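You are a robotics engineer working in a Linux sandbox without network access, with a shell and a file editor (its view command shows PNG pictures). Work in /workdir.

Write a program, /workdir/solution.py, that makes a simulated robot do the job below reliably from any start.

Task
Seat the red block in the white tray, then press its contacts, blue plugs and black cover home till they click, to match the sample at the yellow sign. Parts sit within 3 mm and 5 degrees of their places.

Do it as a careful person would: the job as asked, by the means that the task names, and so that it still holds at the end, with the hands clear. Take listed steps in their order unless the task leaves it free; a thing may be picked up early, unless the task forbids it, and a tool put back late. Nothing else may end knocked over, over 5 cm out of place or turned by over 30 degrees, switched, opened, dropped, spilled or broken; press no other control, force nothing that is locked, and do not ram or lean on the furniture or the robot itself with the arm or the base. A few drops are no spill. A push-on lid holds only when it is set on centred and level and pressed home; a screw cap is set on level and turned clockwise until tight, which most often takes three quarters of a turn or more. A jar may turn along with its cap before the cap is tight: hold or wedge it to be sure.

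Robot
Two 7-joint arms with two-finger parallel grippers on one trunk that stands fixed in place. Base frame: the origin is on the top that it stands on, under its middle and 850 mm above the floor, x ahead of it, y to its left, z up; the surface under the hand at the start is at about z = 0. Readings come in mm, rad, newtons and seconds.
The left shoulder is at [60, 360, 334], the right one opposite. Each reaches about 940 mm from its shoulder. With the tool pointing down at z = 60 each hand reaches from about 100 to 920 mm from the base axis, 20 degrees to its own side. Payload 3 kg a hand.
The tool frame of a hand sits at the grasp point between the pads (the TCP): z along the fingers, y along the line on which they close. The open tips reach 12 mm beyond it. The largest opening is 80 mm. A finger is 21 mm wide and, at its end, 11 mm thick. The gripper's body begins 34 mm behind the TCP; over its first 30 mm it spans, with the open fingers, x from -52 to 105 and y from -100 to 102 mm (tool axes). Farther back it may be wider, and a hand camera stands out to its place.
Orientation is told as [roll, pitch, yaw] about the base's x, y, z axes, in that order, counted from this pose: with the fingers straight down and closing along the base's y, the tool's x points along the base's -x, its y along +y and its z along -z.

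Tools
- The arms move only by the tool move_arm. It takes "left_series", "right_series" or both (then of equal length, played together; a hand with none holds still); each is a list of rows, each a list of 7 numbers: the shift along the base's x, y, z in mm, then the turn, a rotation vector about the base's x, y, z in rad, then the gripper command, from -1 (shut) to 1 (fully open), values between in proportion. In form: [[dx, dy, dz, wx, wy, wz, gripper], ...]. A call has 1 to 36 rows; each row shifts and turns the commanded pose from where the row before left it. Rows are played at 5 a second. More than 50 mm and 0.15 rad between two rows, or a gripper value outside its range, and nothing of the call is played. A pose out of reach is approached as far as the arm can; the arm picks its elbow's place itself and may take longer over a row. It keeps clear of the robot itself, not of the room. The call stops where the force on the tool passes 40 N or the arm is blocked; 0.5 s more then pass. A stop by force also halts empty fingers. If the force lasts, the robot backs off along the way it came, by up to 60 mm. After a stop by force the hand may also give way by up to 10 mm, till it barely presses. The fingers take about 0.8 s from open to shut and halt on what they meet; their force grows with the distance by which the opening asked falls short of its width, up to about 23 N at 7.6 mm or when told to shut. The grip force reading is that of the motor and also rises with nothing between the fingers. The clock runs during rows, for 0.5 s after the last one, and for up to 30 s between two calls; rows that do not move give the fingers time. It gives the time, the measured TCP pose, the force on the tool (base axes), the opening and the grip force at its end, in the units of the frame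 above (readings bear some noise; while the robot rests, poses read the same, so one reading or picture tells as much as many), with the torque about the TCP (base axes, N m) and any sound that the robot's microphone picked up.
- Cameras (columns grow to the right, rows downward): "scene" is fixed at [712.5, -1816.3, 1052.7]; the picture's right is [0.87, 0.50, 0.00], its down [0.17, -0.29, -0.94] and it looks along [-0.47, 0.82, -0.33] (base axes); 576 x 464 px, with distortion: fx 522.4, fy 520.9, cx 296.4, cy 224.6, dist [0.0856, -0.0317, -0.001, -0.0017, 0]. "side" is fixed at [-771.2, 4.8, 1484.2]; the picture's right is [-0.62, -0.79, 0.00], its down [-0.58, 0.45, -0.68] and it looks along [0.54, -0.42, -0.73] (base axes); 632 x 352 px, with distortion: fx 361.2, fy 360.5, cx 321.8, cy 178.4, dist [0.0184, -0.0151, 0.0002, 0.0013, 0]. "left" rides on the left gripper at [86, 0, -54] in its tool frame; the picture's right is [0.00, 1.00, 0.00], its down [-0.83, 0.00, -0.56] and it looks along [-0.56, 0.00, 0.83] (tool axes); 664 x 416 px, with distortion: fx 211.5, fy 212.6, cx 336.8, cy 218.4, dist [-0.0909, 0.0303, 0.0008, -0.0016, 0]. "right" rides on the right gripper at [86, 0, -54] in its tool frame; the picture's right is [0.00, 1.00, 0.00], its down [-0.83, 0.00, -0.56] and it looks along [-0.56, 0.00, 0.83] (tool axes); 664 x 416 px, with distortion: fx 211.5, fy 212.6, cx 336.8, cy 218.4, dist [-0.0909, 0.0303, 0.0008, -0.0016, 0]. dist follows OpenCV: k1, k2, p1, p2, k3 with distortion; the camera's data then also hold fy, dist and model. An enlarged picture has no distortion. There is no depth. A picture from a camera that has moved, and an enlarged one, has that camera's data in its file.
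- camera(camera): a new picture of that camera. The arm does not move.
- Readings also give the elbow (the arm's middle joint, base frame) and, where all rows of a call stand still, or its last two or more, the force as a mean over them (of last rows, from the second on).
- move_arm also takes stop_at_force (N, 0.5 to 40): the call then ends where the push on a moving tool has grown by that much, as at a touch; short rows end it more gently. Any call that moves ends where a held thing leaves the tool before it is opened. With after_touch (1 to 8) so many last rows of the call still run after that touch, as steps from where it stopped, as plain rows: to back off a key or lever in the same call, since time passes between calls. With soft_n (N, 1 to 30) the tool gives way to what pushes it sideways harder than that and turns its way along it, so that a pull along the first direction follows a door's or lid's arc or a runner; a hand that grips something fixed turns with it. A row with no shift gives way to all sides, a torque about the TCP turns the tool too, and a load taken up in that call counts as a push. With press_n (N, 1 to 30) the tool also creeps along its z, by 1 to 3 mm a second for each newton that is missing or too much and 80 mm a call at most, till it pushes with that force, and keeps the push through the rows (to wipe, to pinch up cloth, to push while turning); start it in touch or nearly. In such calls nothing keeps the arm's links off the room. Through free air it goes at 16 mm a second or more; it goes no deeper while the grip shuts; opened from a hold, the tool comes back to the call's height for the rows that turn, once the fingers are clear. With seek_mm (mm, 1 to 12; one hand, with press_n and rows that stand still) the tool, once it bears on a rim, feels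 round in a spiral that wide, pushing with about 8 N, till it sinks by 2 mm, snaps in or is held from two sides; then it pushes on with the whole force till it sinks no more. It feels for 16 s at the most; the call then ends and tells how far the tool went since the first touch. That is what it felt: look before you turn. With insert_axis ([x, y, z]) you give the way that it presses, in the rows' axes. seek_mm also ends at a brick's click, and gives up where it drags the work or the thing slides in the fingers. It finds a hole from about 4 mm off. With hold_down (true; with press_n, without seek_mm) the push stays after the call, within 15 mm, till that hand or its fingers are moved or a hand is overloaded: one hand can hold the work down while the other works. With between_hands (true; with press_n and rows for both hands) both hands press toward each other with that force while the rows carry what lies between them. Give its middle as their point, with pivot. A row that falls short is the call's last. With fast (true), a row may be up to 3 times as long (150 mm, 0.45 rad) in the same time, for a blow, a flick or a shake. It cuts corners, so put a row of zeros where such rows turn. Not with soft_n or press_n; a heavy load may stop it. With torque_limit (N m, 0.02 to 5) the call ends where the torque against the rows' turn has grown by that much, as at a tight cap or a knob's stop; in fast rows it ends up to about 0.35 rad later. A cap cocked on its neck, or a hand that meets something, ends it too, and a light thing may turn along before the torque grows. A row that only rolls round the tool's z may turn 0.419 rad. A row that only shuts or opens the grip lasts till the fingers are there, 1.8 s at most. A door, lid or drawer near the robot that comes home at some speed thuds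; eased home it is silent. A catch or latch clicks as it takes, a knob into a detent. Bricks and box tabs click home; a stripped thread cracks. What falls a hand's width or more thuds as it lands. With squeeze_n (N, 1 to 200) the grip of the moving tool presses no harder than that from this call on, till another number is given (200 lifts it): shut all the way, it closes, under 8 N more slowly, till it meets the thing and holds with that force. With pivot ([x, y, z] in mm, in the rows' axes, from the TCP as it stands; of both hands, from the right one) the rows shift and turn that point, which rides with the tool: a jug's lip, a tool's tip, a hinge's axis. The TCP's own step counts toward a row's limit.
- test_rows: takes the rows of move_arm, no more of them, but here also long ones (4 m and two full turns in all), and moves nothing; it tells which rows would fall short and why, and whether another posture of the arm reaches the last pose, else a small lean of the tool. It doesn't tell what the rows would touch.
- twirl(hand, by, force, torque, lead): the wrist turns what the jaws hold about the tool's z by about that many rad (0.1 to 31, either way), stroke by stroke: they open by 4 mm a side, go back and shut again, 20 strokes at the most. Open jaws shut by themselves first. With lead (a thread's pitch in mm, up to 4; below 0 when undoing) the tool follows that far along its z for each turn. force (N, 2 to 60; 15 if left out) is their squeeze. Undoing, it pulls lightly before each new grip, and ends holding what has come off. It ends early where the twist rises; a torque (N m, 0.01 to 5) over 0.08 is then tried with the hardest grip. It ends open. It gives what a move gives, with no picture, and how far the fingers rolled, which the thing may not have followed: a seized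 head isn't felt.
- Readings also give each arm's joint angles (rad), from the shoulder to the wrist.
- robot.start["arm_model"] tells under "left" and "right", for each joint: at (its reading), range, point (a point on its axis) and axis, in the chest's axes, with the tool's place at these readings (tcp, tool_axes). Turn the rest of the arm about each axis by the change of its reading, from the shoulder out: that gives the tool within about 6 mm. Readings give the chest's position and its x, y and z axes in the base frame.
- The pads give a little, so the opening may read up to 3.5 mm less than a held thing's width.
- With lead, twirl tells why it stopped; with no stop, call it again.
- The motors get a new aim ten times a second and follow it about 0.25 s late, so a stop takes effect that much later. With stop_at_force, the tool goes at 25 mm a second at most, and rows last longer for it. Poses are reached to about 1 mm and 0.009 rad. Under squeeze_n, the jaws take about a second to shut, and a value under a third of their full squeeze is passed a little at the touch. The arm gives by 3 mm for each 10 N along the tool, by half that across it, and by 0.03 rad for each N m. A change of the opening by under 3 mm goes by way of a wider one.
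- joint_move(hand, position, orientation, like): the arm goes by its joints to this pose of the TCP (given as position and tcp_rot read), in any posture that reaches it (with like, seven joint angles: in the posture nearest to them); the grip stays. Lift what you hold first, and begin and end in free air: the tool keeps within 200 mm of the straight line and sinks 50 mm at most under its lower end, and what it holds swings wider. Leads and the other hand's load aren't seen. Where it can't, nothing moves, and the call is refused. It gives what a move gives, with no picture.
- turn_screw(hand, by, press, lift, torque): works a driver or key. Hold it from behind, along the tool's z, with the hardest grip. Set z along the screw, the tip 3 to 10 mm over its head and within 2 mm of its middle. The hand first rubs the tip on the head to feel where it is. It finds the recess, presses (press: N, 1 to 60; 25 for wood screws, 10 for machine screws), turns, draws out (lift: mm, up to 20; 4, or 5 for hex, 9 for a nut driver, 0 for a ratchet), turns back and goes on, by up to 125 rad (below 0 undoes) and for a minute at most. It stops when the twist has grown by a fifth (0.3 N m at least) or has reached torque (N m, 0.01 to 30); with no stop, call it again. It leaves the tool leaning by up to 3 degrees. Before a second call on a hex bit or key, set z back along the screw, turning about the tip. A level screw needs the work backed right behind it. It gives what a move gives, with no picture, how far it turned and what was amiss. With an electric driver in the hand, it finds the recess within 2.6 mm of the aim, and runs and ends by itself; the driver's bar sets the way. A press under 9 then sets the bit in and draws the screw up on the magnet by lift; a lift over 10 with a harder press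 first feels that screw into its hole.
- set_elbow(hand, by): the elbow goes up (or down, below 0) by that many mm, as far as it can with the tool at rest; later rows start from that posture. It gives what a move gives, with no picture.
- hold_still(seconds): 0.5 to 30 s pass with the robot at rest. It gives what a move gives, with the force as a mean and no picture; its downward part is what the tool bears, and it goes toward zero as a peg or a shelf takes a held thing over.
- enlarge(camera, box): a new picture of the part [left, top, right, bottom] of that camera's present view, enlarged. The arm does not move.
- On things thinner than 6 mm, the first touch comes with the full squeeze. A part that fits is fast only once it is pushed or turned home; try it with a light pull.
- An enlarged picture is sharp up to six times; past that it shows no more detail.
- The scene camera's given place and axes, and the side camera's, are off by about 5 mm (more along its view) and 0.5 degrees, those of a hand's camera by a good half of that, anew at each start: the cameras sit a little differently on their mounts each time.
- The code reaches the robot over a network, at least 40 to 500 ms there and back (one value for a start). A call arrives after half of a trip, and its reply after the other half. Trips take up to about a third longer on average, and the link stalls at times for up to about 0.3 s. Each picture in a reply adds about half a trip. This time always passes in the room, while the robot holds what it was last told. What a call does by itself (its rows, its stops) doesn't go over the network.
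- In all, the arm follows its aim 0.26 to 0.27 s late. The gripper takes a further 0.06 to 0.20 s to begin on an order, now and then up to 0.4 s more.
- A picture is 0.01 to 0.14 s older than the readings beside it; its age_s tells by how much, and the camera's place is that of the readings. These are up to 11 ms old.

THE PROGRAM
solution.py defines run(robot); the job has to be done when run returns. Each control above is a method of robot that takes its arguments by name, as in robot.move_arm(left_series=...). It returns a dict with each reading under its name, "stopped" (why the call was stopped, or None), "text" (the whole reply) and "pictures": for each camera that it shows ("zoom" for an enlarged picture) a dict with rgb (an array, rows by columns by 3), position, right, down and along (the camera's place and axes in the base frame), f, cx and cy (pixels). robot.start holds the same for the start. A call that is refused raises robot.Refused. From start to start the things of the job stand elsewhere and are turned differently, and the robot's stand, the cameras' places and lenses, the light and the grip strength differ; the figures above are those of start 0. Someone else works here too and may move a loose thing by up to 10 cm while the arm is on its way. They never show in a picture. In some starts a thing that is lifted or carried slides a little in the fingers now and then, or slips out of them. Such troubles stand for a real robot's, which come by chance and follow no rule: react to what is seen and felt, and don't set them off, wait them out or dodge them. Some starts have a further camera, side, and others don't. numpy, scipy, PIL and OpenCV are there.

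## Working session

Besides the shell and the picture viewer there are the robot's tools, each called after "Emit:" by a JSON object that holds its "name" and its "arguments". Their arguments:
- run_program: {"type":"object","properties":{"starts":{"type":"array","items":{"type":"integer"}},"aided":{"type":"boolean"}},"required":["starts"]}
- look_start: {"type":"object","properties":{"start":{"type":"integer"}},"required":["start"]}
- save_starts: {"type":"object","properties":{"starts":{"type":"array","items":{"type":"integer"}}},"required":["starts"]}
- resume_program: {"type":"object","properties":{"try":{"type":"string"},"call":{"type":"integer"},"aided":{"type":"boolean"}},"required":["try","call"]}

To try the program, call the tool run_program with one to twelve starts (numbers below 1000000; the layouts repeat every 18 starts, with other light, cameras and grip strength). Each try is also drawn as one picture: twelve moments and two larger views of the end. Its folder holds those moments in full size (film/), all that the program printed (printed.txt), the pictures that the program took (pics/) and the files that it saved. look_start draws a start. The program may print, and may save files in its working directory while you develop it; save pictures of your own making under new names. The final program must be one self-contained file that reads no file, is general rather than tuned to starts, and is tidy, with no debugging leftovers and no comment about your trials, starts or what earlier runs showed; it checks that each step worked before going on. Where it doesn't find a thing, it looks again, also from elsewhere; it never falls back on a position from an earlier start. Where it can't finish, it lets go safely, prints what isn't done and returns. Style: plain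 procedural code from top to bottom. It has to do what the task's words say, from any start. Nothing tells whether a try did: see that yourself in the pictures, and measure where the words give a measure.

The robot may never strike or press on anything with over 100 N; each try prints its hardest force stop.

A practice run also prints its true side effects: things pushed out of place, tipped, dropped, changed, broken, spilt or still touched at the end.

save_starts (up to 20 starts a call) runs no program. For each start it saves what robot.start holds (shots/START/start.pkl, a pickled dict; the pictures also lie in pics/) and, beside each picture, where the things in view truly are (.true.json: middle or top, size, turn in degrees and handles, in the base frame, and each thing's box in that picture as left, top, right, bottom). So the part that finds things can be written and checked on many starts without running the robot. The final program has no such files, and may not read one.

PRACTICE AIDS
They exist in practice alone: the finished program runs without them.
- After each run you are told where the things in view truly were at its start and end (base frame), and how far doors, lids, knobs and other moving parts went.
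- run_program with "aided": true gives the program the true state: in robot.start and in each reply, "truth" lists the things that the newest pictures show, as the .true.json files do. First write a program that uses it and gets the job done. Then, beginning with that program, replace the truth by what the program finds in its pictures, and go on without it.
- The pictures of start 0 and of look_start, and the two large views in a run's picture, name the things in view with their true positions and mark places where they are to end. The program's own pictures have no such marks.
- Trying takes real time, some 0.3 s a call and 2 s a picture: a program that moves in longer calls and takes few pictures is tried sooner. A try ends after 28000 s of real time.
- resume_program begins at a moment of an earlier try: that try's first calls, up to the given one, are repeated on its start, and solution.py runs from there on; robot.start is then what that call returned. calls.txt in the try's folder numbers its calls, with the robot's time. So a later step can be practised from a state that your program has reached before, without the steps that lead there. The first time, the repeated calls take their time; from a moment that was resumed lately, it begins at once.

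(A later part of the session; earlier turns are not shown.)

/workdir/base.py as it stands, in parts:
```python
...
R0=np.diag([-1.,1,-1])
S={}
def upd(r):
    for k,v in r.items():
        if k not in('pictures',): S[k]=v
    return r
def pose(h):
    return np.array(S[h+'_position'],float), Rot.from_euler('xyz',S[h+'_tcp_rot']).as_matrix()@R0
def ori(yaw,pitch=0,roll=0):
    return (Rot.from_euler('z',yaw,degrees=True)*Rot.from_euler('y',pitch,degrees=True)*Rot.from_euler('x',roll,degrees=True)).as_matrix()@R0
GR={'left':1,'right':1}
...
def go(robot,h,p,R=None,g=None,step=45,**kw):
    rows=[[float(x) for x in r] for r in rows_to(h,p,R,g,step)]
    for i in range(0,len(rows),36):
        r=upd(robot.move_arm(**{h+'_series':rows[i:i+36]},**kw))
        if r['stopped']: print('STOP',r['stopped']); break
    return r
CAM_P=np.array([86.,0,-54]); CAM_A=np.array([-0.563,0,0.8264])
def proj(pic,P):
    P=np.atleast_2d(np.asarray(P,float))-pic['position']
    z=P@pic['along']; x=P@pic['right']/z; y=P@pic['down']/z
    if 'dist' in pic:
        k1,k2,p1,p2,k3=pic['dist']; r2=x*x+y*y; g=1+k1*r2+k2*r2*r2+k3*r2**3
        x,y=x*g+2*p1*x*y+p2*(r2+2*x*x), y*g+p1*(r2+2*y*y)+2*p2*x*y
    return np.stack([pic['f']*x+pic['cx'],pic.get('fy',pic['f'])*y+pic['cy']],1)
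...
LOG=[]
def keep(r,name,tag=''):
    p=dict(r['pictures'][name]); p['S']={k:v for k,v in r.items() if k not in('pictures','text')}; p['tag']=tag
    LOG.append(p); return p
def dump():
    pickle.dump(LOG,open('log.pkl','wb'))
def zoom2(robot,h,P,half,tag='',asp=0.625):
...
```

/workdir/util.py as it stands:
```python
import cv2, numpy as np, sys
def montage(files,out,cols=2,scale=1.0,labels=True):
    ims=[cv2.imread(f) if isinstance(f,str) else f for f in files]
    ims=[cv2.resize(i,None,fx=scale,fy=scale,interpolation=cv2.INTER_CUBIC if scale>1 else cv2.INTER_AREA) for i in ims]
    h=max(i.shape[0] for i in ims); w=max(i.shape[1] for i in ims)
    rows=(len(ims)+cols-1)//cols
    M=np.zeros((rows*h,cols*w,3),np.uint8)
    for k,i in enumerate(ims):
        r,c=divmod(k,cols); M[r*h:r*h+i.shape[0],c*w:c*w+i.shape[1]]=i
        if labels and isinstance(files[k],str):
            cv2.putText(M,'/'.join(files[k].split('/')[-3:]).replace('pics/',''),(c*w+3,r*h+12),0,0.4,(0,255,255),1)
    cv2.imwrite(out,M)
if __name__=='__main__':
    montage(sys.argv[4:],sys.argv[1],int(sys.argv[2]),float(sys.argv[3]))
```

View /tmp/m.png

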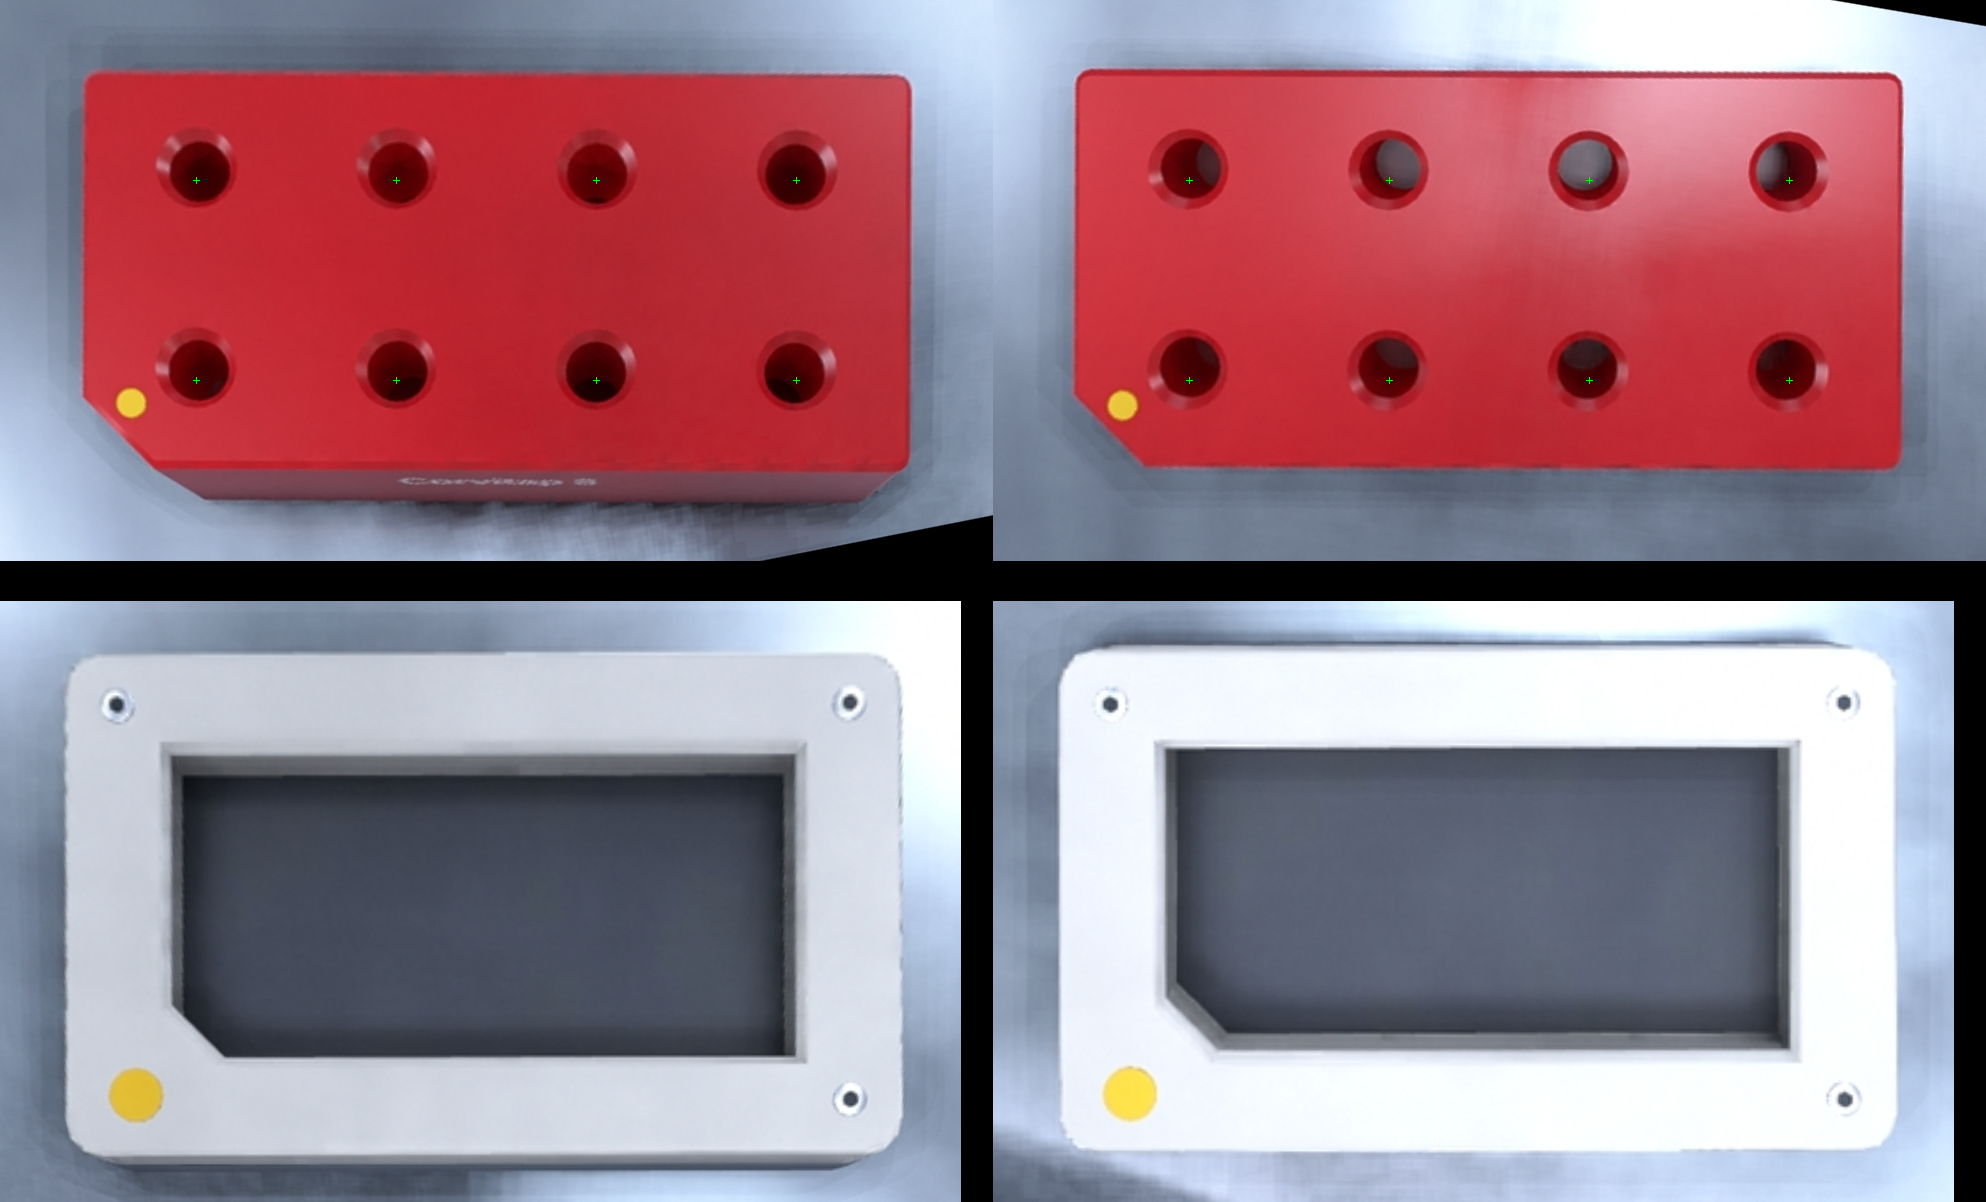

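```bash
cd /workdir; cat >> base.py <<'E'
def show(tag,r,h='right'):
    extra=[l for l in r['text'].split('\n') if not l.startswith(('left','right','chest','clock'))]
    print(tag,r['clock'],r[h+'_position'],np.round(r[h+'_tcp_rot'],3).tolist(),'F',r[h+'_contact_force'],'T',r[h+'_ft_torque'],'w',r[h+'_width'],r[h+'_grip_force'],r['stopped'],extra)
def mv(robot,h,rows,**kw):
    return upd(robot.move_arm(**{h+'_series':[[float(x) for x in r] for r in rows]},**kw))
def settle(robot,h,p,R,n=2,tag='settle'):
    for i in range(n):
        r=go(robot,h,p,R)
        q,Q=pose(h)
        print(tag,i,(q-p).round(1),(Rot.from_matrix(Q@R.T).as_rotvec()*1000).round(0))
    return r
def grip(robot,h,w,n=1,**kw):
    GR[h]=-1 if w<=0 else w/40-1
    return mv(robot,h,[[0,0,0,0,0,0,GR[h]]]*n,**kw)
def down(robot,h,dz,step,**kw):
    n=int(np.ceil(abs(dz)/step))
    return mv(robot,h,[[0,0,-dz/n,0,0,0,GR[h]]]*n,**kw)
def loc(c,yaw,x,y):
    a=np.radians(yaw); return np.array([c[0]+x*np.cos(a)-y*np.sin(a),c[1]+x*np.sin(a)+y*np.cos(a)])
E
cat > body.py <<'E'
def run(robot):
    upd(robot.start); h='right'
    go(robot,'left',[400,480,350],ori(0),g=1)
    B=loc([563,-60],-141,0,1.4); T=loc([415,71],-27,0.4,-0.4); TY=-26.85
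    go(robot,h,[*B,80],ori(38.7),g=0.6)
    settle(robot,h,np.array([*B,50]),ori(38.7),3)
    settle(robot,h,np.array([*B,24.5]),ori(38.7),3)
    show('grip',grip(robot,h,0))
    show('lift',down(robot,h,-60,20))
    p,R=pose(h); zoom2(robot,h,p,90,'held')
    go(robot,h,[*T,90],ori(100)); go(robot,h,[*T,90],ori(TY+180))
    settle(robot,h,np.array([*T,53]),ori(TY+180),3)
    p,R=pose(h); zoom2(robot,h,p+[0,0,-15],90,'held')
    for i in range(8):
        r=down(robot,h,2.5,2.5,stop_at_force=15); show('down',r)
        if r['stopped']: break
    show('open',grip(robot,h,60))
    down(robot,h,-70,20)
    zoom2(robot,h,[*T,38],80,'seated')
    for (P,z0,hole,psi) in [([505,-178],0,(12.5,12.5),100),([323,-94],0,(-12.5,-12.5),100)]:
        go(robot,h,[*P,110],ori(psi),g=-0.45)
        settle(robot,h,np.array([*P,70]),ori(psi),2)
        zoom2(robot,h,[*P,21],40,'pin')
        settle(robot,h,np.array([*P,33.5+z0]),ori(psi),2)
        p,R=pose(h); zoom2(robot,h,p+[0,0,-12],35,'pin')
        show('grip',grip(robot,h,0))
        show('lift',down(robot,h,-75,25))
        p,R=pose(h); zoom2(robot,h,p+[0,0,-12],35,'pinheld')
        H=loc(T,TY,*hole); Y=TY+90
        go(robot,h,[*H,108],ori(Y))
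        settle(robot,h,np.array([*H,75]),ori(Y),3)
        p,R=pose(h); zoom2(robot,h,p+[0,0,-22],40,'above')
        for i in range(16):
            r=down(robot,h,2 if i>5 else 2.5,2.5,stop_at_force=30); show('down',r)
            if r['stopped']: break
        p,R=pose(h); zoom2(robot,h,p+[0,0,-12],40,'in')
        show('open',grip(robot,h,14))
        down(robot,h,-60,20)
        zoom2(robot,h,[*H,45],50,'done')
    dump()
E
cat base.py body.py > solution.py
```

```text
(no output)
```

Emit:
{"name": "run_program", "arguments": {"starts": [0], "aided": true}}

```text
start 0: the program ran to its end; ended at 87 s after 98 calls; force stops 0; side effects: none; picture: runs/006_start0/film.png
truly, at the start (base frame, mm): white tray middle [415.0, 71.0, 12.0], turned -27.0 degrees; red block middle [563.0, -60.0, 12.0], turned -141.0 degrees; silver contact middle [505.0, -178.0, 21.0], turned 174.0 degrees; gold contact middle [323.0, -94.0, 21.0], turned 111.0 degrees; silver contact middle [414.0, -81.0, 25.0], turned 135.0 degrees; silver contact middle [478.0, -161.0, 21.0], turned 143.0 degrees; silver contact middle [401.0, -129.0, 21.0], turned 100.0 degrees; black cover middle [306.0, 226.0, 10.0], turned -55.0 degrees; hopper lid middle [539.0, -470.0, 140.0], turned to -0.0 degrees (shut 0.0, open 112.0); backlight button middle [653.0, -455.0, 34.0], slid to -0.0 (shut 0.0, open 4.0); straight pin middle [451.0, -572.0, 110.0], turned 21.0 degrees; straight pin middle [439.0, -568.0, 110.0], turned 63.0 degrees; straight pin middle [430.0, -572.0, 110.0], turned 72.0 degrees; straight pin middle [423.0, -571.0, 110.0], turned 73.0 degrees; straight pin middle [434.0, -581.0, 110.0], turned -177.0 degrees; straight pin middle [434.0, -584.0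, 110.0], turned -180.0 degrees
truly, at the end (base frame, mm): white tray middle [415.0, 71.0, 12.0], turned -27.0 degrees; red block middle [416.0, 71.0, 27.0], turned -27.0 degrees; silver contact middle [432.0, 77.0, 44.0], turned 138.0 degrees; gold contact middle [399.0, 66.0, 44.0], turned 75.0 degrees; silver contact middle [414.0, -81.0, 25.0], turned 135.0 degrees; blue plug middle [254.0, 2.0, 19.0], turned -114.0 degrees; blue plug middle [207.0, 88.0, 19.0], turned 80.0 degrees; silver contact middle [478.0, -161.0, 21.0], turned 143.0 degrees; silver contact middle [401.0, -129.0, 21.0], turned 100.0 degrees; gold contact middle [254.0, 98.0, 21.0], turned -19.0 degrees; black cover middle [306.0, 226.0, 10.0], turned -55.0 degrees; contact rack middle [357.0, -25.0, 10.0], turned 135.0 degrees; pressed parts dish middle [-18.0, 194.0, 4.0], turned 135.0 degrees
truly, parts that move: hopper lid turns from 0 (shut) to 112 (open) degrees: -0 at the start, -0 to -0 on the way, -0 at the end; backlight button slides from 0 (shut) to 4 (open) mm: -0 at the start, -0 to -0 on the way, -0 at the end
-0.2, -0.7] T [0.01, -0.02, -0.02] w 14.1 0.1 None []
settle 0 [-0.6  2.5  0.7] [-3.  4.  2.]
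settle 1 [-0.2 -1.  -0.9] [ 3. -5. -7.]
settle 0 [-0.3 -1.2  1.3] [-3.  4.  2.]
settle 1 [ 0.2 -0.8  0.3] [ 2. -3.  2.]
grip 65.2 [323.7, -94.5, 33.4] [-0.003, -0.002, 1.747] F [-0.6, 0.1, -0.2] T [0.0, -0.01, 0.02] w 5.1 22.9 None []
lift 66.4 [323.6, -94.3, 106.9] [-0.003, -0.002, 1.747] F [0.4, 0.2, 0.6] T [-0.01, -0.01, 0.01] w 5.1 23.0 None []
settle 0 [-0.4  0.3  0.1] [-4. -3.  3.]
settle 1 [0.1 0.4 0. ] [-3. -1. -8.]
settle 2 [0.4 0.4 1.1] [6. 3. 3.]
down 71.6 [398.8, 65.2, 73.5] [0.005, -0.004, 1.105] F [-0.3, -1.0, -0.2] T [0.0, 0.04, 0.04] w 5.1 22.9 None []
down 72.4 [398.7, 65.4, 71.4] [0.005, -0.004, 1.105] F [-0.1, 0.0, -0.8] T [0.04, -0.02, 0.02] w 5.1 22.7 None []
down 73.2 [398.6, 65.1, 69.2] [0.005, -0.004, 1.105] F [-0.4, -0.4, 0.2] T [-0.02, 0.0, 0.0] w 5.1 23.1 None []
down 74.0 [398.8, 65.3, 67.5] [0.005, -0.004, 1.105] F [-0.7, 0.2, 0.7] T [-0.03, 0.01, 0.03] w 5.1 23.4 None []
down 74.8 [398.7, 65.2, 65.3] [0.005, -0.004, 1.105] F [-0.7, -0.9, 1.8] T [-0.02, 0.01, 0.05] w 5.1 22.9 None []
down 75.6 [398.8, 65.2, 62.7] [0.005, -0.004, 1.105] F [-0.2, -0.3, 2.0] T [-0.05, -0.01, -0.02] w 5.1 23.4 None []
down 76.4 [398.8, 65.3, 61.6] [0.005, -0.004, 1.105] F [-1.4, -0.7, 5.5] T [-0.01, 0.03, 0.02] w 5.1 22.5 None []
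down 77.2 [398.6, 65.2, 60.7] [0.005, -0.005, 1.105] F [-2.7, 1.2, 8.2] T [0.0, 0.08, 0.02] w 5.1 23.6 None []
down 78.0 [398.8, 65.4, 58.6] [0.005, -0.005, 1.105] F [-2.5, 0.2, 6.2] T [0.01, 0.08, 0.02] w 5.1 22.7 None []
down 78.8 [398.6, 65.1, 56.4] [0.005, -0.007, 1.105] F [-0.9, 1.9, 7.0] T [0.0, 0.05, 0.01] w 5.1 23.3 None ['heard: snap']
down 79.7 [398.7, 65.3, 56.0] [0.003, -0.007, 1.105] F [-1.1, 0.7, 9.1] T [-0.01, -0.03, -0.01] w 5.1 23.4 None []
down 80.5 [398.9, 65.6, 55.0] [0.003, -0.009, 1.105] F [-1.8, -0.8, 11.9] T [0.01, 0.03, -0.02] w 5.3 23.0 None []
down 81.3 [398.9, 65.7, 54.0] [0.003, -0.009, 1.105] F [-1.7, -1.1, 14.5] T [-0.03, 0.0, 0.02] w 5.1 22.5 None []
down 82.1 [399.0, 65.8, 53.9] [0.003, -0.007, 1.105] F [-3.0, -3.4, 19.2] T [-0.05, 0.09, -0.01] w 5.1 22.8 None []
down 82.9 [399.1, 66.0, 53.8] [0.004, -0.005, 1.105] F [-6.4, -6.1, 24.9] T [-0.09, 0.08, 0.0] w 5.1 22.5 None []
down 83.7 [399.3, 66.2, 53.7] [0.004, -0.005, 1.105] F [-9.3, -8.1, 31.1] T [-0.09, 0.13, 0.03] w 5.1 23.1 None []
open 85.8 [399.2, 66.5, 53.6] [0.005, -0.004, 1.105] F [0.2, -0.2, 0.2] T [0.01, 0.0, -0.01] w 14.3 0.2 None []
```

```bash
cd /workdir; cat runs/006_start0/printed.txt | cut -c1-260; rm -f /tmp/m.png; python3 util.py /tmp/m.png 4 0.7 $(ls runs/006_start0/pics/*zoom.png)
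```

```text
settle 0 [0.  0.9 1.2] [4. 7. 2.]
settle 1 [-0.4 -0.4 -1.7] [ 1. -4. -7.]
settle 2 [ 0.1 -0.4  1. ] [-3.  1.  2.]
settle 0 [-0.3  0.7 -1. ] [-3.  1.  2.]
settle 1 [-0.5 -0.2 -0.7] [-1. -1.  2.]
settle 2 [-0.2 -0.1  0.4] [-1. -1.  2.]
grip 10.7 [563.6, -61.0, 24.9] [0.007, -0.002, 0.675] F [-0.4, -1.5, 0.3] T [-0.05, 0.1, 0.0] w 49.9 23.2 None []
lift 11.9 [563.3, -61.7, 85.8] [0.007, 0.0, 0.675] F [0.8, -0.2, -2.2] T [-0.02, -0.03, 0.02] w 49.9 23.2 None []
settle 0 [-0.5 -0.2  0.7] [-1. -3.  8.]
settle 1 [-0.4  0.2 -0.7] [ 5.  3. -1.]
settle 2 [ 1.1 -0.2 -0.4] [-3. -1. -1.]
down 19.6 [415.4, 71.3, 49.9] [0.002, 0.002, 2.672] F [0.7, -0.3, -2.4] T [-0.02, 0.01, -0.02] w 49.9 22.8 None []
down 20.4 [415.5, 70.1, 48.0] [0.0, 0.002, 2.67] F [-0.4, 0.6, 0.2] T [-0.01, 0.05, -0.03] w 49.9 22.6 None []
down 21.2 [415.2, 70.4, 45.3] [0.002, 0.002, 2.672] F [-0.1, 1.5, -1.0] T [0.05, 0.05, -0.02] w 49.9 23.1 None []
down 22.1 [415.2, 70.4, 42.2] [0.002, 0.002, 2.672] F [0.2, 0.9, -0.6] T [0.01, 0.01, -0.03] w 49.9 23.3 None []
down 22.9 [415.3, 70.5, 40.5] [0.002, 0.0, 2.67] F [-1.0, 1.7, 0.8] T [-0.01, 0.01, -0.07] w 49.9 23.1 None []
down 23.7 [415.4, 70.6, 40.3] [0.005, 0.0, 2.672] F [-2.9, -0.4, 7.3] T [-0.15, 0.15, -0.06] w 49.9 22.7 None []
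down 24.5 [415.6, 70.9, 40.2] [0.005, 0.002, 2.672] F [-4.3, -2.3, 12.2] T [-0.17, 0.17, -0.04] w 49.9 23.3 None []
down 25.3 [415.6, 71.0, 40.2] [0.003, 0.002, 2.672] F [-5.8, -3.5, 17.8] T [-0.11, 0.18, -0.02] w 49.9 22.6 None []
open 27.1 [415.6, 70.9, 40.1] [0.002, 0.002, 2.672] F [0.1, 0.2, 0.0] T [0.03, 0.04, -0.01] w 60.1 0.0 None []
settle 0 [-1.9  0.8  1.4] [0. 0. 4.]
settle 1 [ 0.   0.1 -1. ] [ 0.  0. -5.]
settle 0 [0.8 1.  1.8] [0. 0. 6.]
settle 1 [-0.3  0.  -0.8] [ 0.  0. -5.]
grip 35.4 [504.7, -177.8, 32.9] [0.0, 0.0, 1.742] F [0.3, 0.2, 0.1] T [0.0, 0.0, 0.01] w 7.1 22.9 None []
lift 36.6 [505.0, -178.9, 105.4] [0.002, 0.0, 1.742] F [0.6, -0.1, 0.3] T [0.01, -0.02, -0.01] w 7.1 23.2 None []
settle 0 [-0.2  0.5 -0.4] [ 1.  2. -4.]
settle 1 [-0.3  0.5 -0.3] [ 1.  2. -4.]
settle 2 [0.6 0.1 0.6] [ 5. -6.  4.]
down 43.4 [432.9, 76.1, 73.7] [-0.003, -0.007, 1.106] F [0.4, 0.0, -0.8] T [0.02, 0.0, -0.04] w 7.1 22.7 None []
down 44.2 [433.2, 76.2, 71.2] [-0.003, -0.007, 1.106] F [0.5, 0.1, 0.2] T [0.01, 0.02, 0.0] w 7.1 22.8 None []
down 45.0 [432.9, 76.6, 69.3] [-0.002, -0.007, 1.106] F [-1.2, 0.5, 1.8] T [0.02, 0.01, -0.02] w 7.1 23.4 None []
down 45.9 [432.5, 77.1, 66.6] [-0.002, -0.007, 1.106] F [-2.2, 1.7, 1.3] T [0.03, 0.01, 0.0] w 7.1 23.3 None []
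down 46.7 [432.5, 76.9, 65.1] [-0.002, -0.007, 1.106] F [-0.7, 0.7, 2.0] T [0.03, 0.02, -0.04] w 7.1 22.9 None []
down 47.5 [432.3, 76.8, 61.7] [-0.003, -0.007, 1.106] F [-0.9, -0.3, 3.8] T [-0.01, 0.01, 0.0] w 7.1 23.6 None []
down 48.3 [432.5, 77.0, 60.8] [-0.002, -0.007, 1.108] F [-2.6, 1.4, 5.1] T [0.03, 0.05, 0.0] w 7.1 22.8 None []
down 49.1 [432.5, 77.3, 59.7] [-0.002, -0.007, 1.108] F [-1.7, 0.7, 7.9] T [0.02, 0.06, -0.02] w 7.1 23.3 None []
down 49.9 [432.7, 77.3, 58.2] [-0.002, -0.007, 1.108] F [-2.0, 0.0, 6.8] T [0.04, 0.04, -0.01] w 7.1 23.1 None []
down 50.7 [432.8, 77.2, 55.7] [-0.002, -0.007, 1.108] F [-2.0, 0.2, 7.0] T [-0.01, 0.07, 0.0] w 7.1 22.9 None ['heard: snap']
down 51.5 [432.9, 77.5, 55.4] [-0.003, -0.009, 1.108] F [-2.6, 0.1, 10.9] T [0.0, 0.01, 0.03] w 7.1 23.1 None []
down 52.3 [433.0, 78.1, 54.2] [-0.003, -0.009, 1.108] F [-3.3, -0.9, 11.2] T [0.03, 0.08, 0.01] w 7.2 23.5 None []
down 53.1 [433.1, 78.3, 53.9] [-0.003, -0.007, 1.108] F [-5.2, -3.6, 18.5] T [-0.08, 0.11, 0.01] w 7.1 23.5 None []
down 53.9 [433.1, 78.3, 53.9] [-0.003, -0.011, 1.108] F [-5.2, -2.7, 24.5] T [-0.12, 0.06, 0.0] w 7.1 23.0 None []
down 54.7 [433.2, 78.4, 53.7] [-0.003, -0.009, 1.108] F [-8.8, -5.2, 28.1] T [-0.11, 0.18, 0.01] w 7.2 23.3 None []
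down 55.5 [433.4, 78.3, 53.6] [-0.003, -0.011, 1.108] F [-7.1, -2.0, 28.4] T [-0.06, 0.16, -0.04] w 7.2 23.0 None []
open 57.7 [433.1, 78.1, 53.7] [-0.005, -0.011, 1.108] F [-0.9, -0.2, -0.7] T [0.01, -0.02, -0.02] w 14.1 0.1 None []
settle 0 [-0.6  2.5  0.7] [-3.  4.  2.]
settle 1 [-0.2 -1.  -0.9] [ 3. -5. -7.]
settle 0 [-0.3 -1.2  1.3] [-3.  4.  2.]
settle 1 [ 0.2 -0.8  0.3] [ 2. -3.  2.]
grip 65.2 [323.7, -94.5, 33.4] [-0.003, -0.002, 1.747] F [-0.6, 0.1, -0.2] T [0.0, -0.01, 0.02] w 5.1 22.9 None []
lift 66.4 [323.6, -94.3, 106.9] [-0.003, -0.002, 1.747] F [0.4, 0.2, 0.6] T [-0.01, -0.01, 0.01] w 5.1 23.0 None []
settle 0 [-0.4  0.3  0.1] [-4. -3.  3.]
settle 1 [0.1 0.4 0. ] [-3. -1. -8.]
settle 2 [0.4 0.4 1.1] [6. 3. 3.]
down 71.6 [398.8, 65.2, 73.5] [0.005, -0.004, 1.105] F [-0.3, -1.0, -0.2] T [0.0, 0.04, 0.04] w 5.1 22.9 None []
down 72.4 [398.7, 65.4, 71.4] [0.005, -0.004, 1.105] F [-0.1, 0.0, -0.8] T [0.04, -0.02, 0.02] w 5.1 22.7 None []
down 73.2 [398.6, 65.1, 69.2] [0.005, -0.004, 1.105] F [-0.4, -0.4, 0.2] T [-0.02, 0.0, 0.0] w 5.1 23.1 None []
down 74.0 [398.8, 65.3, 67.5] [0.005, -0.004, 1.105] F [-0.7, 0.2, 0.7] T [-0.03, 0.01, 0.03] w 5.1 23.4 None []
down 74.8 [398.7, 65.2, 65.3] [0.005, -0.004, 1.105] F [-0.7, -0.9, 1.8] T [-0.02, 0.01, 0.05] w 5.1 22.9 None []
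down 75.6 [398.8, 65.2, 62.7] [0.005, -0.004, 1.105] F [-0.2, -0.3, 2.0] T [-0.05, -0.01, -0.02] w 5.1 23.4 None []
down 76.4 [398.8, 65.3, 61.6] [0.005, -0.004, 1.105] F [-1.4, -0.7, 5.5] T [-0.01, 0.03, 0.02] w 5.1 22.5 None []
down 77.2 [398.6, 65.2, 60.7] [0.005, -0.005, 1.105] F [-2.7, 1.2, 8.2] T [0.0, 0.08, 0.02] w 5.1 23.6 None []
down 78.0 [398.8, 65.4, 58.6] [0.005, -0.005, 1.105] F [-2.5, 0.2, 6.2] T [0.01, 0.08, 0.02] w 5.1 22.7 None []
down 78.8 [398.6, 65.1, 56.4] [0.005, -0.007, 1.105] F [-0.9, 1.9, 7.0] T [0.0, 0.05, 0.01] w 5.1 23.3 None ['heard: snap']
down 79.7 [398.7, 65.3, 56.0] [0.003, -0.007, 1.105] F [-1.1, 0.7, 9.1] T [-0.01, -0.03, -0.01] w 5.1 23.4 None []
down 80.5 [398.9, 65.6, 55.0] [0.003, -0.009, 1.105] F [-1.8, -0.8, 11.9] T [0.01, 0.03, -0.02] w 5.3 23.0 None []
down 81.3 [398.9, 65.7, 54.0] [0.003, -0.009, 1.105] F [-1.7, -1.1, 14.5] T [-0.03, 0.0, 0.02] w 5.1 22.5 None []
down 82.1 [399.0, 65.8, 53.9] [0.003, -0.007, 1.105] F [-3.0, -3.4, 19.2] T [-0.05, 0.09, -0.01] w 5.1 22.8 None []
down 82.9 [399.1, 66.0, 53.8] [0.004, -0.005, 1.105] F [-6.4, -6.1, 24.9] T [-0.09, 0.08, 0.0] w 5.1 22.5 None []
down 83.7 [399.3, 66.2, 53.7] [0.004, -0.005, 1.105] F [-9.3, -8.1, 31.1] T [-0.09, 0.13, 0.03] w 5.1 23.1 None []
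open 85.8 [399.2, 66.5, 53.6] [0.005, -0.004, 1.105] F [0.2, -0.2, 0.2] T [0.01, 0.0, -0.01] w 14.3 0.2 None []
```

View /tmp/m.png

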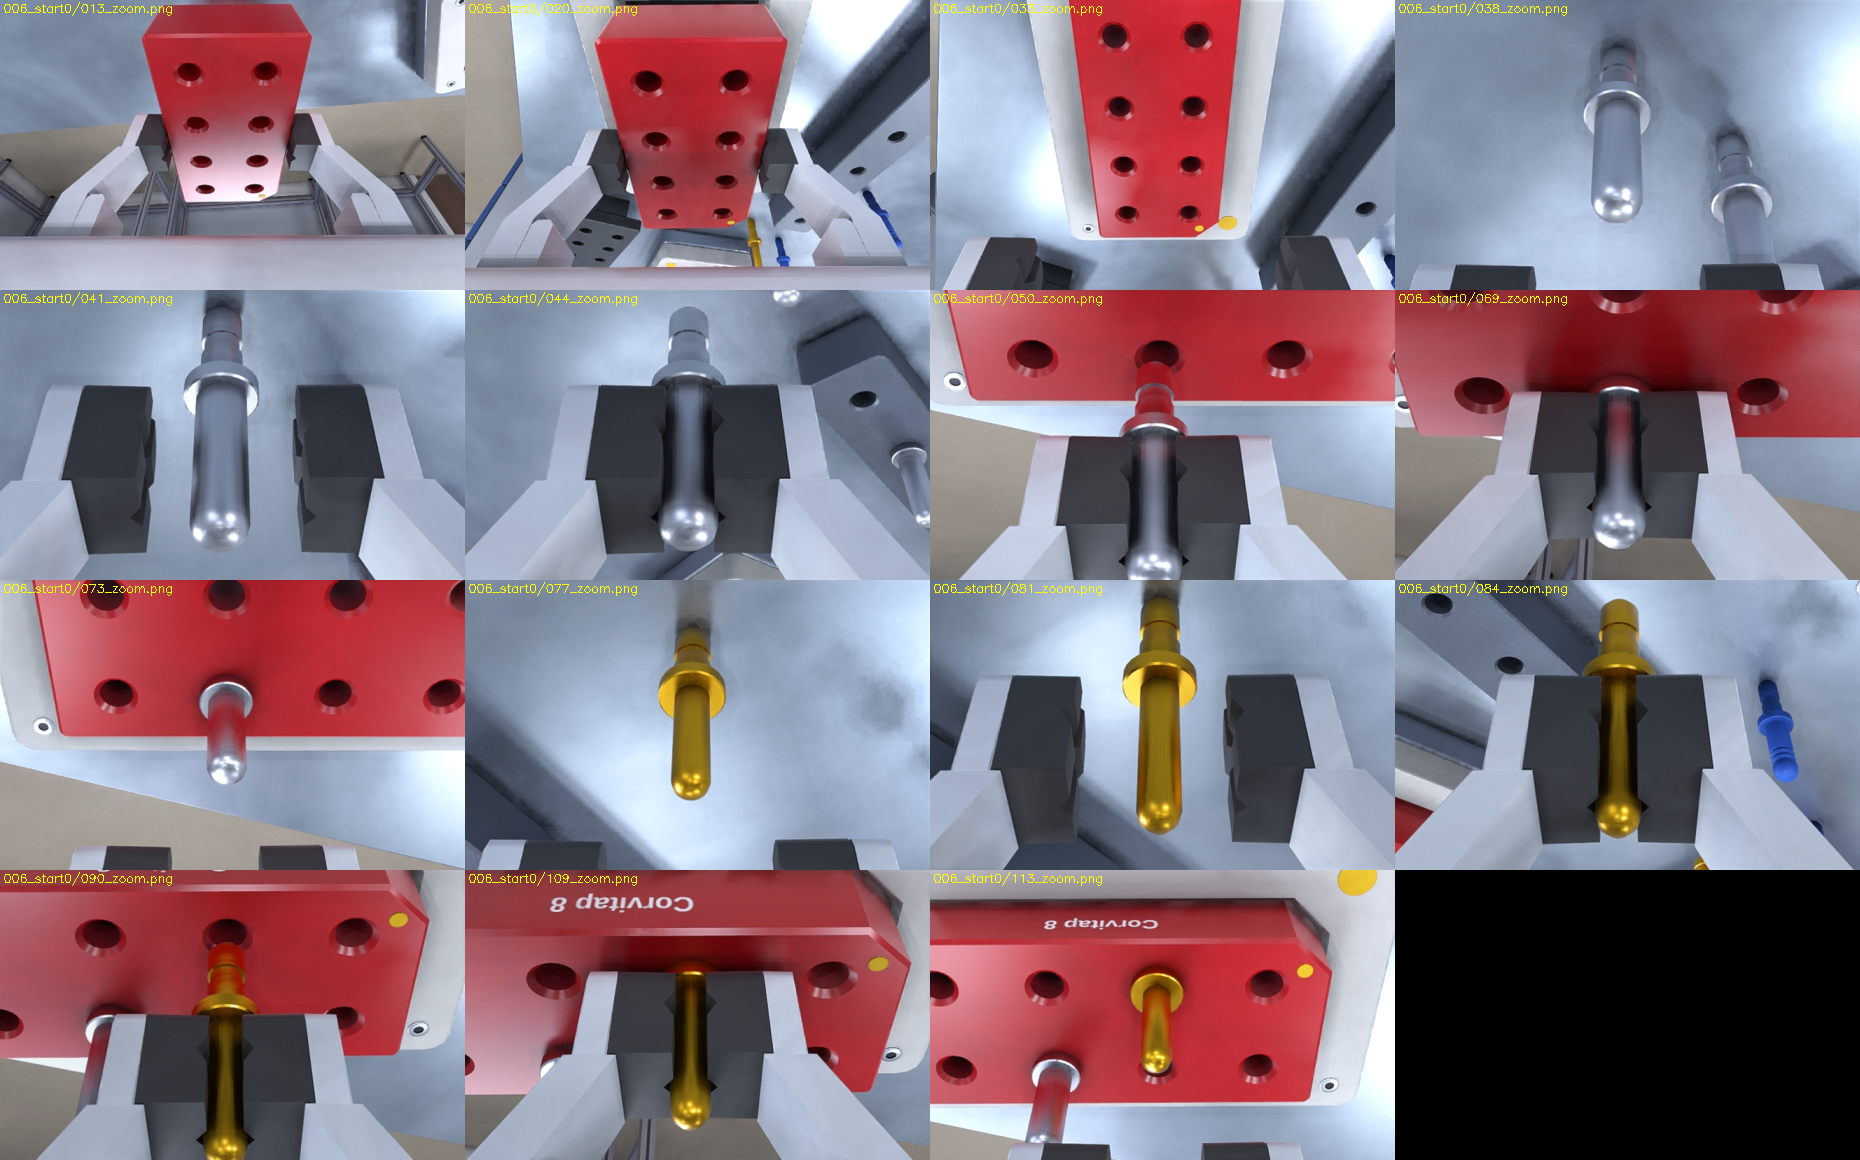

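```bash
cd /workdir; cat > body.py <<'E'
SH={'left':np.array([60,360.]),'right':np.array([60,-360.])}
def az(h,p): d=np.array(p[:2])-SH[h]; return np.degrees(np.arctan2(d[1],d[0]))
def cur_yaw(h):
    p,R=pose(h); y=np.degrees(np.arctan2(-R[0,1],R[1,1]))
    g=az(h,p)+np.degrees(S[h+'_joint angles'][6])*(1 if h=='left' else -1)
    return g+(y-g+180)%360-180
def go2(robot,h,p,yaw,pitch=0):
    p0,R=pose(h); y0=cur_yaw(h); t0=Rot.from_matrix(Rot.from_euler('z',-y0,degrees=True).as_matrix()@R@R0).as_rotvec(); t1=np.radians([0,pitch,0])
    n=int(np.ceil(max(np.linalg.norm(p-p0)/48,np.hypot(np.radians(yaw-y0),np.linalg.norm(t1-t0))/0.14,1)))
    Q=[Rot.from_euler('z',y0+(yaw-y0)*k/n,degrees=True)*Rot.from_rotvec(t0+(t1-t0)*k/n) for k in range(n+1)]
    rows=[[*((p-p0)/n),*(Q[k+1]*Q[k].inv()).as_rotvec(),GR[h]] for k in range(n)]
    for i in range(0,n,36): r=mv(robot,h,rows[i:i+36])
    q,R=pose(h); e=np.linalg.norm(q-p); a=np.degrees(Rot.from_matrix(R@ori(yaw,pitch).T).magnitude())
    if e>5 or a>1.5 or r['stopped']: print('OFF',p.round(),round(yaw),pitch,round(e),round(a),r['stopped'],S[h+'_joint angles'])
def shot(robot,h,pts,tag):
    p,R=pose(h); pic=dict(robot.start['pictures'][h]); pic['position']=p+R@CAM_P; pic['along']=R@CAM_A; pic['right']=R[:,1]; pic['down']=np.cross(pic['along'],pic['right'])
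    u=proj(pic,pts); box=np.clip([*u.min(0),*u.max(0)],0,[664,416,664,416])
    q=keep(upd(robot.enlarge(camera=h,box=[int(round(b)) for b in box])),'zoom',tag); q['hand']=h; q['box']=box; q['tcp']=(p,R); q['joints']=S[h+'_joint angles']
    return q
def cam_to(robot,h,c,yaw,pitch): go2(robot,h,np.array(c,float)-ori(yaw,pitch)@CAM_P,yaw,pitch)
def run(robot):
    upd(robot.start); h='right'
    tr={t['name']:t for t in robot.start['truth']}
    go(robot,'left',[380,520,400],ori(0),g=1)
    cam_to(robot,h,[340,-110,480],45,14)
    r=upd(robot.camera(camera=h)); keep(r,h,'raw'); tr.update({t['name']:t for t in r['truth']}); truth=r['truth']
    q=keep(upd(robot.enlarge(camera=h,box=[116,0,548,270])),'zoom','over')
    B,K,T=[np.array(tr[n]['centre'][:2]) for n in('red block','black cover','white tray')]
    u=(K-B)/np.linalg.norm(K-B); v=np.array([u[1],-u[0]]); C=(B+K)/2-110*v; yaw=np.degrees(np.arctan2(v[1],v[0]))
    def rect(u0,u1,v0,v1): return [[*(C+a*u+b*v),z] for a in(u0,(u0+u1)/2,u1) for b in(v0,v1) for z in(0,40)]
    for k,(a,b) in enumerate([(-190,-70),(120,-50),(-60,110)]):
        cam_to(robot,h,[*(C+a*u+b*v),390],yaw,[14,14,34][k])
        shot(robot,h,rect(-310,310,-190,190),'wide%d'%k)
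        shot(robot,h,rect(-310,10,-180,60),'tile%d'%k); shot(robot,h,rect(-10,310,-180,60),'tile%d'%k)
    cam_to(robot,h,[*(C+240*u+70*v),330],yaw,34)
    shot(robot,h,rect(120,380,-60,110),'sample')
    for dy,pitch,d in[(-100,0,200),(0,30,220),(100,0,190),(10,0,160)]:
        y=az(h,T)+45+dy; R=ori(y,pitch); a=CAM_A+0.25*np.array([0.8264,0,0.563]); a/=np.linalg.norm(a)
        cam_to(robot,h,np.array([*T,24])-R@a*d,y,pitch)
        shot(robot,h,[[*loc(T,tr['white tray']['yaw'],x,y),24] for x in(-78,78) for y in(-50,50)],'tray')
    cam_to(robot,h,[340,-110,480],45,14)
    r=upd(robot.camera(camera=h)); LOG.append({'tag':'truth','first':truth,'last':r['truth']})
    dump()
E
cat base.py body.py > solution.py
```

```text
(no output)
```

Emit:
{"name": "run_program", "arguments": {"starts": [3,4,13,15], "aided": true}}

```text
start 3: the program ran to its end; ended at 38 s after 28 calls; force stops 0; side effects: none; picture: runs/007_start3/film.png
truly, at the start (base frame, mm): white tray middle [448.0, 63.0, 12.0], turned 141.0 degrees; red block middle [569.0, -93.0, 12.0], turned 81.0 degrees; silver contact middle [371.0, -142.0, 21.0], turned 174.0 degrees; gold contact middle [504.0, -35.0, 21.0], turned -54.0 degrees; silver contact middle [454.0, -44.0, 21.0], turned -135.0 degrees; blue plug middle [290.0, 56.0, 19.0], turned -87.0 degrees; blue plug middle [333.0, 198.0, 19.0], turned 163.0 degrees; silver contact middle [407.0, -162.0, 21.0], turned 88.0 degrees; silver contact middle [222.0, -30.0, 21.0], turned -116.0 degrees; gold contact middle [373.0, -80.0, 24.0], turned -155.0 degrees; black cover middle [348.0, 129.0, 10.0], turned -135.0 degrees; hopper lid middle [539.0, -470.0, 140.0], turned to -0.0 degrees (shut 0.0, open 112.0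); backlight button middle [653.0, -455.0, 34.0], slid to -0.0 (shut 0.0, open 4.0); contact rack middle [397.0, -72.0, 10.0], turned 138.0 degrees
truly, at the end (base frame, mm): white tray middle [448.0, 63.0, 12.0], turned 141.0 degrees; red block middle [569.0, -93.0, 12.0], turned 81.0 degrees; silver contact middle [371.0, -142.0, 21.0], turned 174.0 degrees; gold contact middle [504.0, -35.0, 21.0], turned -54.0 degrees; silver contact middle [454.0, -44.0, 21.0], turned -135.0 degrees; blue plug middle [290.0, 56.0, 19.0], turned -87.0 degrees; blue plug middle [333.0, 198.0, 19.0], turned 163.0 degrees; silver contact middle [407.0, -162.0, 21.0], turned 88.0 degrees; silver contact middle [222.0, -30.0, 21.0], turned -116.0 degrees; gold contact middle [373.0, -80.0, 24.0], turned -155.0 degrees; black cover middle [348.0, 129.0, 10.0], turned -135.0 degrees; contact rack middle [397.0, -72.0, 10.0], turned 138.0 degrees
truly, parts that move: hopper lid turns from 0 (shut) to 112 (open) degrees: -0 at the start, -0 to -0 on the way, -0 at the end; backlight button slides from 0 (shut) to 4 (open) mm: -0 at the start, -0 to -0 on the way, -0 at the end

start 4: the program ran to its end; ended at 30 s after 28 calls; force stops 0; side effects: none; picture: runs/007_start4/film.png
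truly, at the start (base frame, mm): white tray middle [350.0, -232.0, 12.0], turned 167.0 degrees; red block middle [346.0, -447.0, 12.0], turned 77.0 degrees; silver contact middle [250.0, -343.0, 21.0], turned -62.0 degrees; gold contact middle [149.0, -70.0, 21.0], turned 9.0 degrees; silver contact middle [394.0, -351.0, 21.0], turned -26.0 degrees; blue plug middle [194.0, -92.0, 19.0], turned 66.0 degrees; blue plug middle [170.0, -12.0, 19.0], turned -164.0 degrees; silver contact middle [176.0, -261.0, 21.0], turned 126.0 degrees; silver contact middle [183.0, -163.0, 6.0], turned -94.0 degrees; gold contact middle [267.0, -115.0, 21.0], turned 86.0 degrees; black cover middle [362.0, -63.0, 10.0], turned 27.0 degrees; backlight button middle [140.0, -683.0, 34.0], slid to -0.0 (shut 0.0, open 4.0)
truly, at the end (base frame, mm): white tray middle [350.0, -232.0, 12.0], turned 167.0 degrees; red block middle [346.0, -447.0, 12.0], turned 77.0 degrees; silver contact middle [250.0, -343.0, 21.0], turned -62.0 degrees; gold contact middle [149.0, -70.0, 21.0], turned 9.0 degrees; silver contact middle [394.0, -351.0, 21.0], turned -26.0 degrees; blue plug middle [194.0, -92.0, 19.0], turned 66.0 degrees; blue plug middle [170.0, -12.0, 19.0], turned -164.0 degrees; silver contact middle [176.0, -261.0, 21.0], turned 126.0 degrees; silver contact middle [183.0, -163.0, 6.0], turned -94.0 degrees; black cover middle [362.0, -63.0, 10.0], turned 27.0 degrees; hand press lever middle [444.0, 865.0, 278.0], turned to -0.0 degrees (shut 0.0, open 72.0); contact rack middle [235.0, -170.0, 10.0], turned 90.0 degrees
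truly, parts that move: backlight button slides from 0 (shut) to 4 (open) mm: -0 at the start, -0 to -0 on the way, -0 at the end; hand press lever turns from 0 (shut) to 72 (open) degrees: -0 at the start, -0 to -0 on the way, -0 at the end
OFF [365. -15. 237.] -2 34 5 0 None [-0.117, 0.164, 0.829, 2.161, 0.284, 1.323, 0.642]
OFF [ 364. -241.  158.] -31 0 6 1 None [-0.269, -0.377, 0.78, 2.925, 0.525, 0.55, 0.552]

start 13: the program ran to its end; ended at 36 s after 28 calls; force stops 0; side effects: none; picture: runs/007_start13/film.png
truly, at the start (base frame, mm): white tray middle [451.0, 45.0, 12.0], turned -38.0 degrees; red block middle [569.0, -141.0, 12.0], turned 70.0 degrees; silver contact middle [519.0, -75.0, 21.0], turned -153.0 degrees; gold contact middle [329.0, -53.0, 21.0], turned 175.0 degrees; silver contact middle [409.0, -48.0, 25.0], turned -152.0 degrees; blue plug middle [220.0, 20.0, 19.0], turned 12.0 degrees; blue plug middle [284.0, 210.0, 19.0], turned 123.0 degrees; silver contact middle [396.0, -10.0, 21.0], turned 116.0 degrees; silver contact middle [369.0, -65.0, 25.0], turned -27.0 degrees; gold contact middle [401.0, -133.0, 21.0], turned -14.0 degrees; black cover middle [356.0, 139.0, 10.0], turned -127.0 degrees; hopper lid middle [539.0, -470.0, 140.0], turned to -0.0 degrees (shut 0.0, open 112.0); backlight button middle [653.0, -455.0, 34.0], slid to -0.0 (shut 0.0, open 4.0); contact rack middle [357.0, -25.0, 10.0], turned 135.0 degrees; straight pin middle [451.0, -572.0, 110.0], turned 21.0 degrees
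truly, at the end (base frame, mm): white tray middle [451.0, 45.0, 12.0], turned -38.0 degrees; red block middle [569.0, -141.0, 12.0], turned 70.0 degrees; silver contact middle [519.0, -75.0, 21.0], turned -153.0 degrees; gold contact middle [329.0, -53.0, 21.0], turned 175.0 degrees; silver contact middle [409.0, -48.0, 25.0], turned -152.0 degrees; blue plug middle [220.0, 20.0, 19.0], turned 12.0 degrees; blue plug middle [284.0, 210.0, 19.0], turned 123.0 degrees; silver contact middle [396.0, -10.0, 21.0], turned 116.0 degrees; silver contact middle [369.0, -65.0, 25.0], turned -27.0 degrees; gold contact middle [401.0, -133.0, 21.0], turned -14.0 degrees; black cover middle [356.0, 139.0, 10.0], turned -127.0 degrees; contact rack middle [357.0, -25.0, 10.0], turned 135.0 degrees
truly, parts that move: hopper lid turns from 0 (shut) to 112 (open) degrees: -0 at the start, -0 to -0 on the way, -0 at the end; backlight button slides from 0 (shut) to 4 (open) mm: -0 at the start, -0 to -0 on the way, -0 at the end
OFF [468.  42. 158.] -9 0 7 0 None [0.621, 0.3, 0.155, 2.145, -0.063, 0.7, 0.977]
OFF [450. 130. 151.] 91 30 6 0 None [0.73, 0.749, 0.333, 1.447, -0.496, 1.468, -0.384]

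start 15: the program ran to its end; ended at 31 s after 28 calls; force stops 0; side effects: none; picture: runs/007_start15/film.png
truly, at the start (base frame, mm): white tray middle [456.0, 52.0, 12.0], turned 140.0 degrees; red block middle [578.0, -87.0, 12.0], turned -147.0 degrees; silver contact middle [461.0, -178.0, 21.0], turned -90.0 degrees; gold contact middle [289.0, -31.0, 6.0], turned 125.0 degrees; silver contact middle [545.0, -36.0, 21.0], turned 41.0 degrees; blue plug middle [319.0, -58.0, 19.0], turned -55.0 degrees; blue plug middle [225.0, 68.0, 19.0], turned 147.0 degrees; silver contact middle [391.0, -59.0, 25.0], turned 135.0 degrees; silver contact middle [322.0, 98.0, 21.0], turned -61.0 degrees; gold contact middle [483.0, -68.0, 21.0], turned -89.0 degrees; black cover middle [345.0, 172.0, 10.0], turned -59.0 degrees; contact rack middle [357.0, -25.0, 10.0], turned 135.0 degrees; hopper lid middle [539.0, -470.0, 140.0], turned to -0.0 degrees (shut 0.0, open 112.0); backlight button middle [653.0, -455.0, 34.0], slid to -0.0 (shut 0.0, open 4.0)
truly, at the end (base frame, mm): white tray middle [456.0, 52.0, 12.0], turned 140.0 degrees; red block middle [578.0, -87.0, 12.0], turned -147.0 degrees; silver contact middle [461.0, -178.0, 21.0], turned -90.0 degrees; gold contact middle [289.0, -31.0, 6.0], turned 125.0 degrees; silver contact middle [545.0, -36.0, 21.0], turned 41.0 degrees; blue plug middle [319.0, -58.0, 19.0], turned -55.0 degrees; blue plug middle [225.0, 68.0, 19.0], turned 147.0 degrees; silver contact middle [391.0, -59.0, 25.0], turned 135.0 degrees; silver contact middle [322.0, 98.0, 21.0], turned -61.0 degrees; gold contact middle [483.0, -68.0, 21.0], turned -89.0 degrees; black cover middle [345.0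, 172.0, 10.0], turned -59.0 degrees; contact rack middle [357.0, -25.0, 10.0], turned 135.0 degrees
truly, parts that move: hopper lid turns from 0 (shut) to 112 (open) degrees: -0 at the start, -0 to -0 on the way, -0 at the end; backlight button slides from 0 (shut) to 4 (open) mm: -0 at the start, -0 to -0 on the way, -0 at the end
```

```bash
cd /workdir; ls runs; tail -n 5 runs/0{07,08,09,10}*/printed.txt
```

```text
002_start0
003_start0
004_start0
005_start0
006_start0
007_start13
007_start15
007_start3
007_start4
==> runs/007_start13/printed.txt <==
OFF [468.  42. 158.] -9 0 7 0 None [0.621, 0.3, 0.155, 2.145, -0.063, 0.7, 0.977]
OFF [450. 130. 151.] 91 30 6 0 None [0.73, 0.749, 0.333, 1.447, -0.496, 1.468, -0.384]

==> runs/007_start15/printed.txt <==

==> runs/007_start3/printed.txt <==

==> runs/007_start4/printed.txt <==
OFF [365. -15. 237.] -2 34 5 0 None [-0.117, 0.164, 0.829, 2.161, 0.284, 1.323, 0.642]
OFF [ 364. -241.  158.] -31 0 6 1 None [-0.269, -0.377, 0.78, 2.925, 0.525, 0.55, 0.552]tail: cannot open 'runs/008*/printed.txt' for reading: No such file or directory
tail: cannot open 'runs/009*/printed.txt' for reading: No such file or directory
tail: cannot open 'runs/010*/printed.txt' for reading: No such file or directory
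```

```bash
cd /workdir; python3 - <<'E'
import pickle,cv2
from util import montage
ims=[]
for s in (4,13):
    L=pickle.load(open(f'runs/007_start{s}/log.pkl','rb'))
    for k in ([1,2,3,4,5,11] if s==4 else [1,5,7]):
        ims.append(L[k]['rgb'][...,::-1].copy()); print(s,L[k]['tag'],L[k]['f'])
montage(ims,'/tmp/m.png',3,1)
E
```

```text
4 over 302.9
4 wide0 326.3
4 tile0 520.1
4 tile0 479.5
4 wide1 290.6
4 sample 703.5
13 over 302.9
13 wide1 287.6
13 tile1 497.8
```

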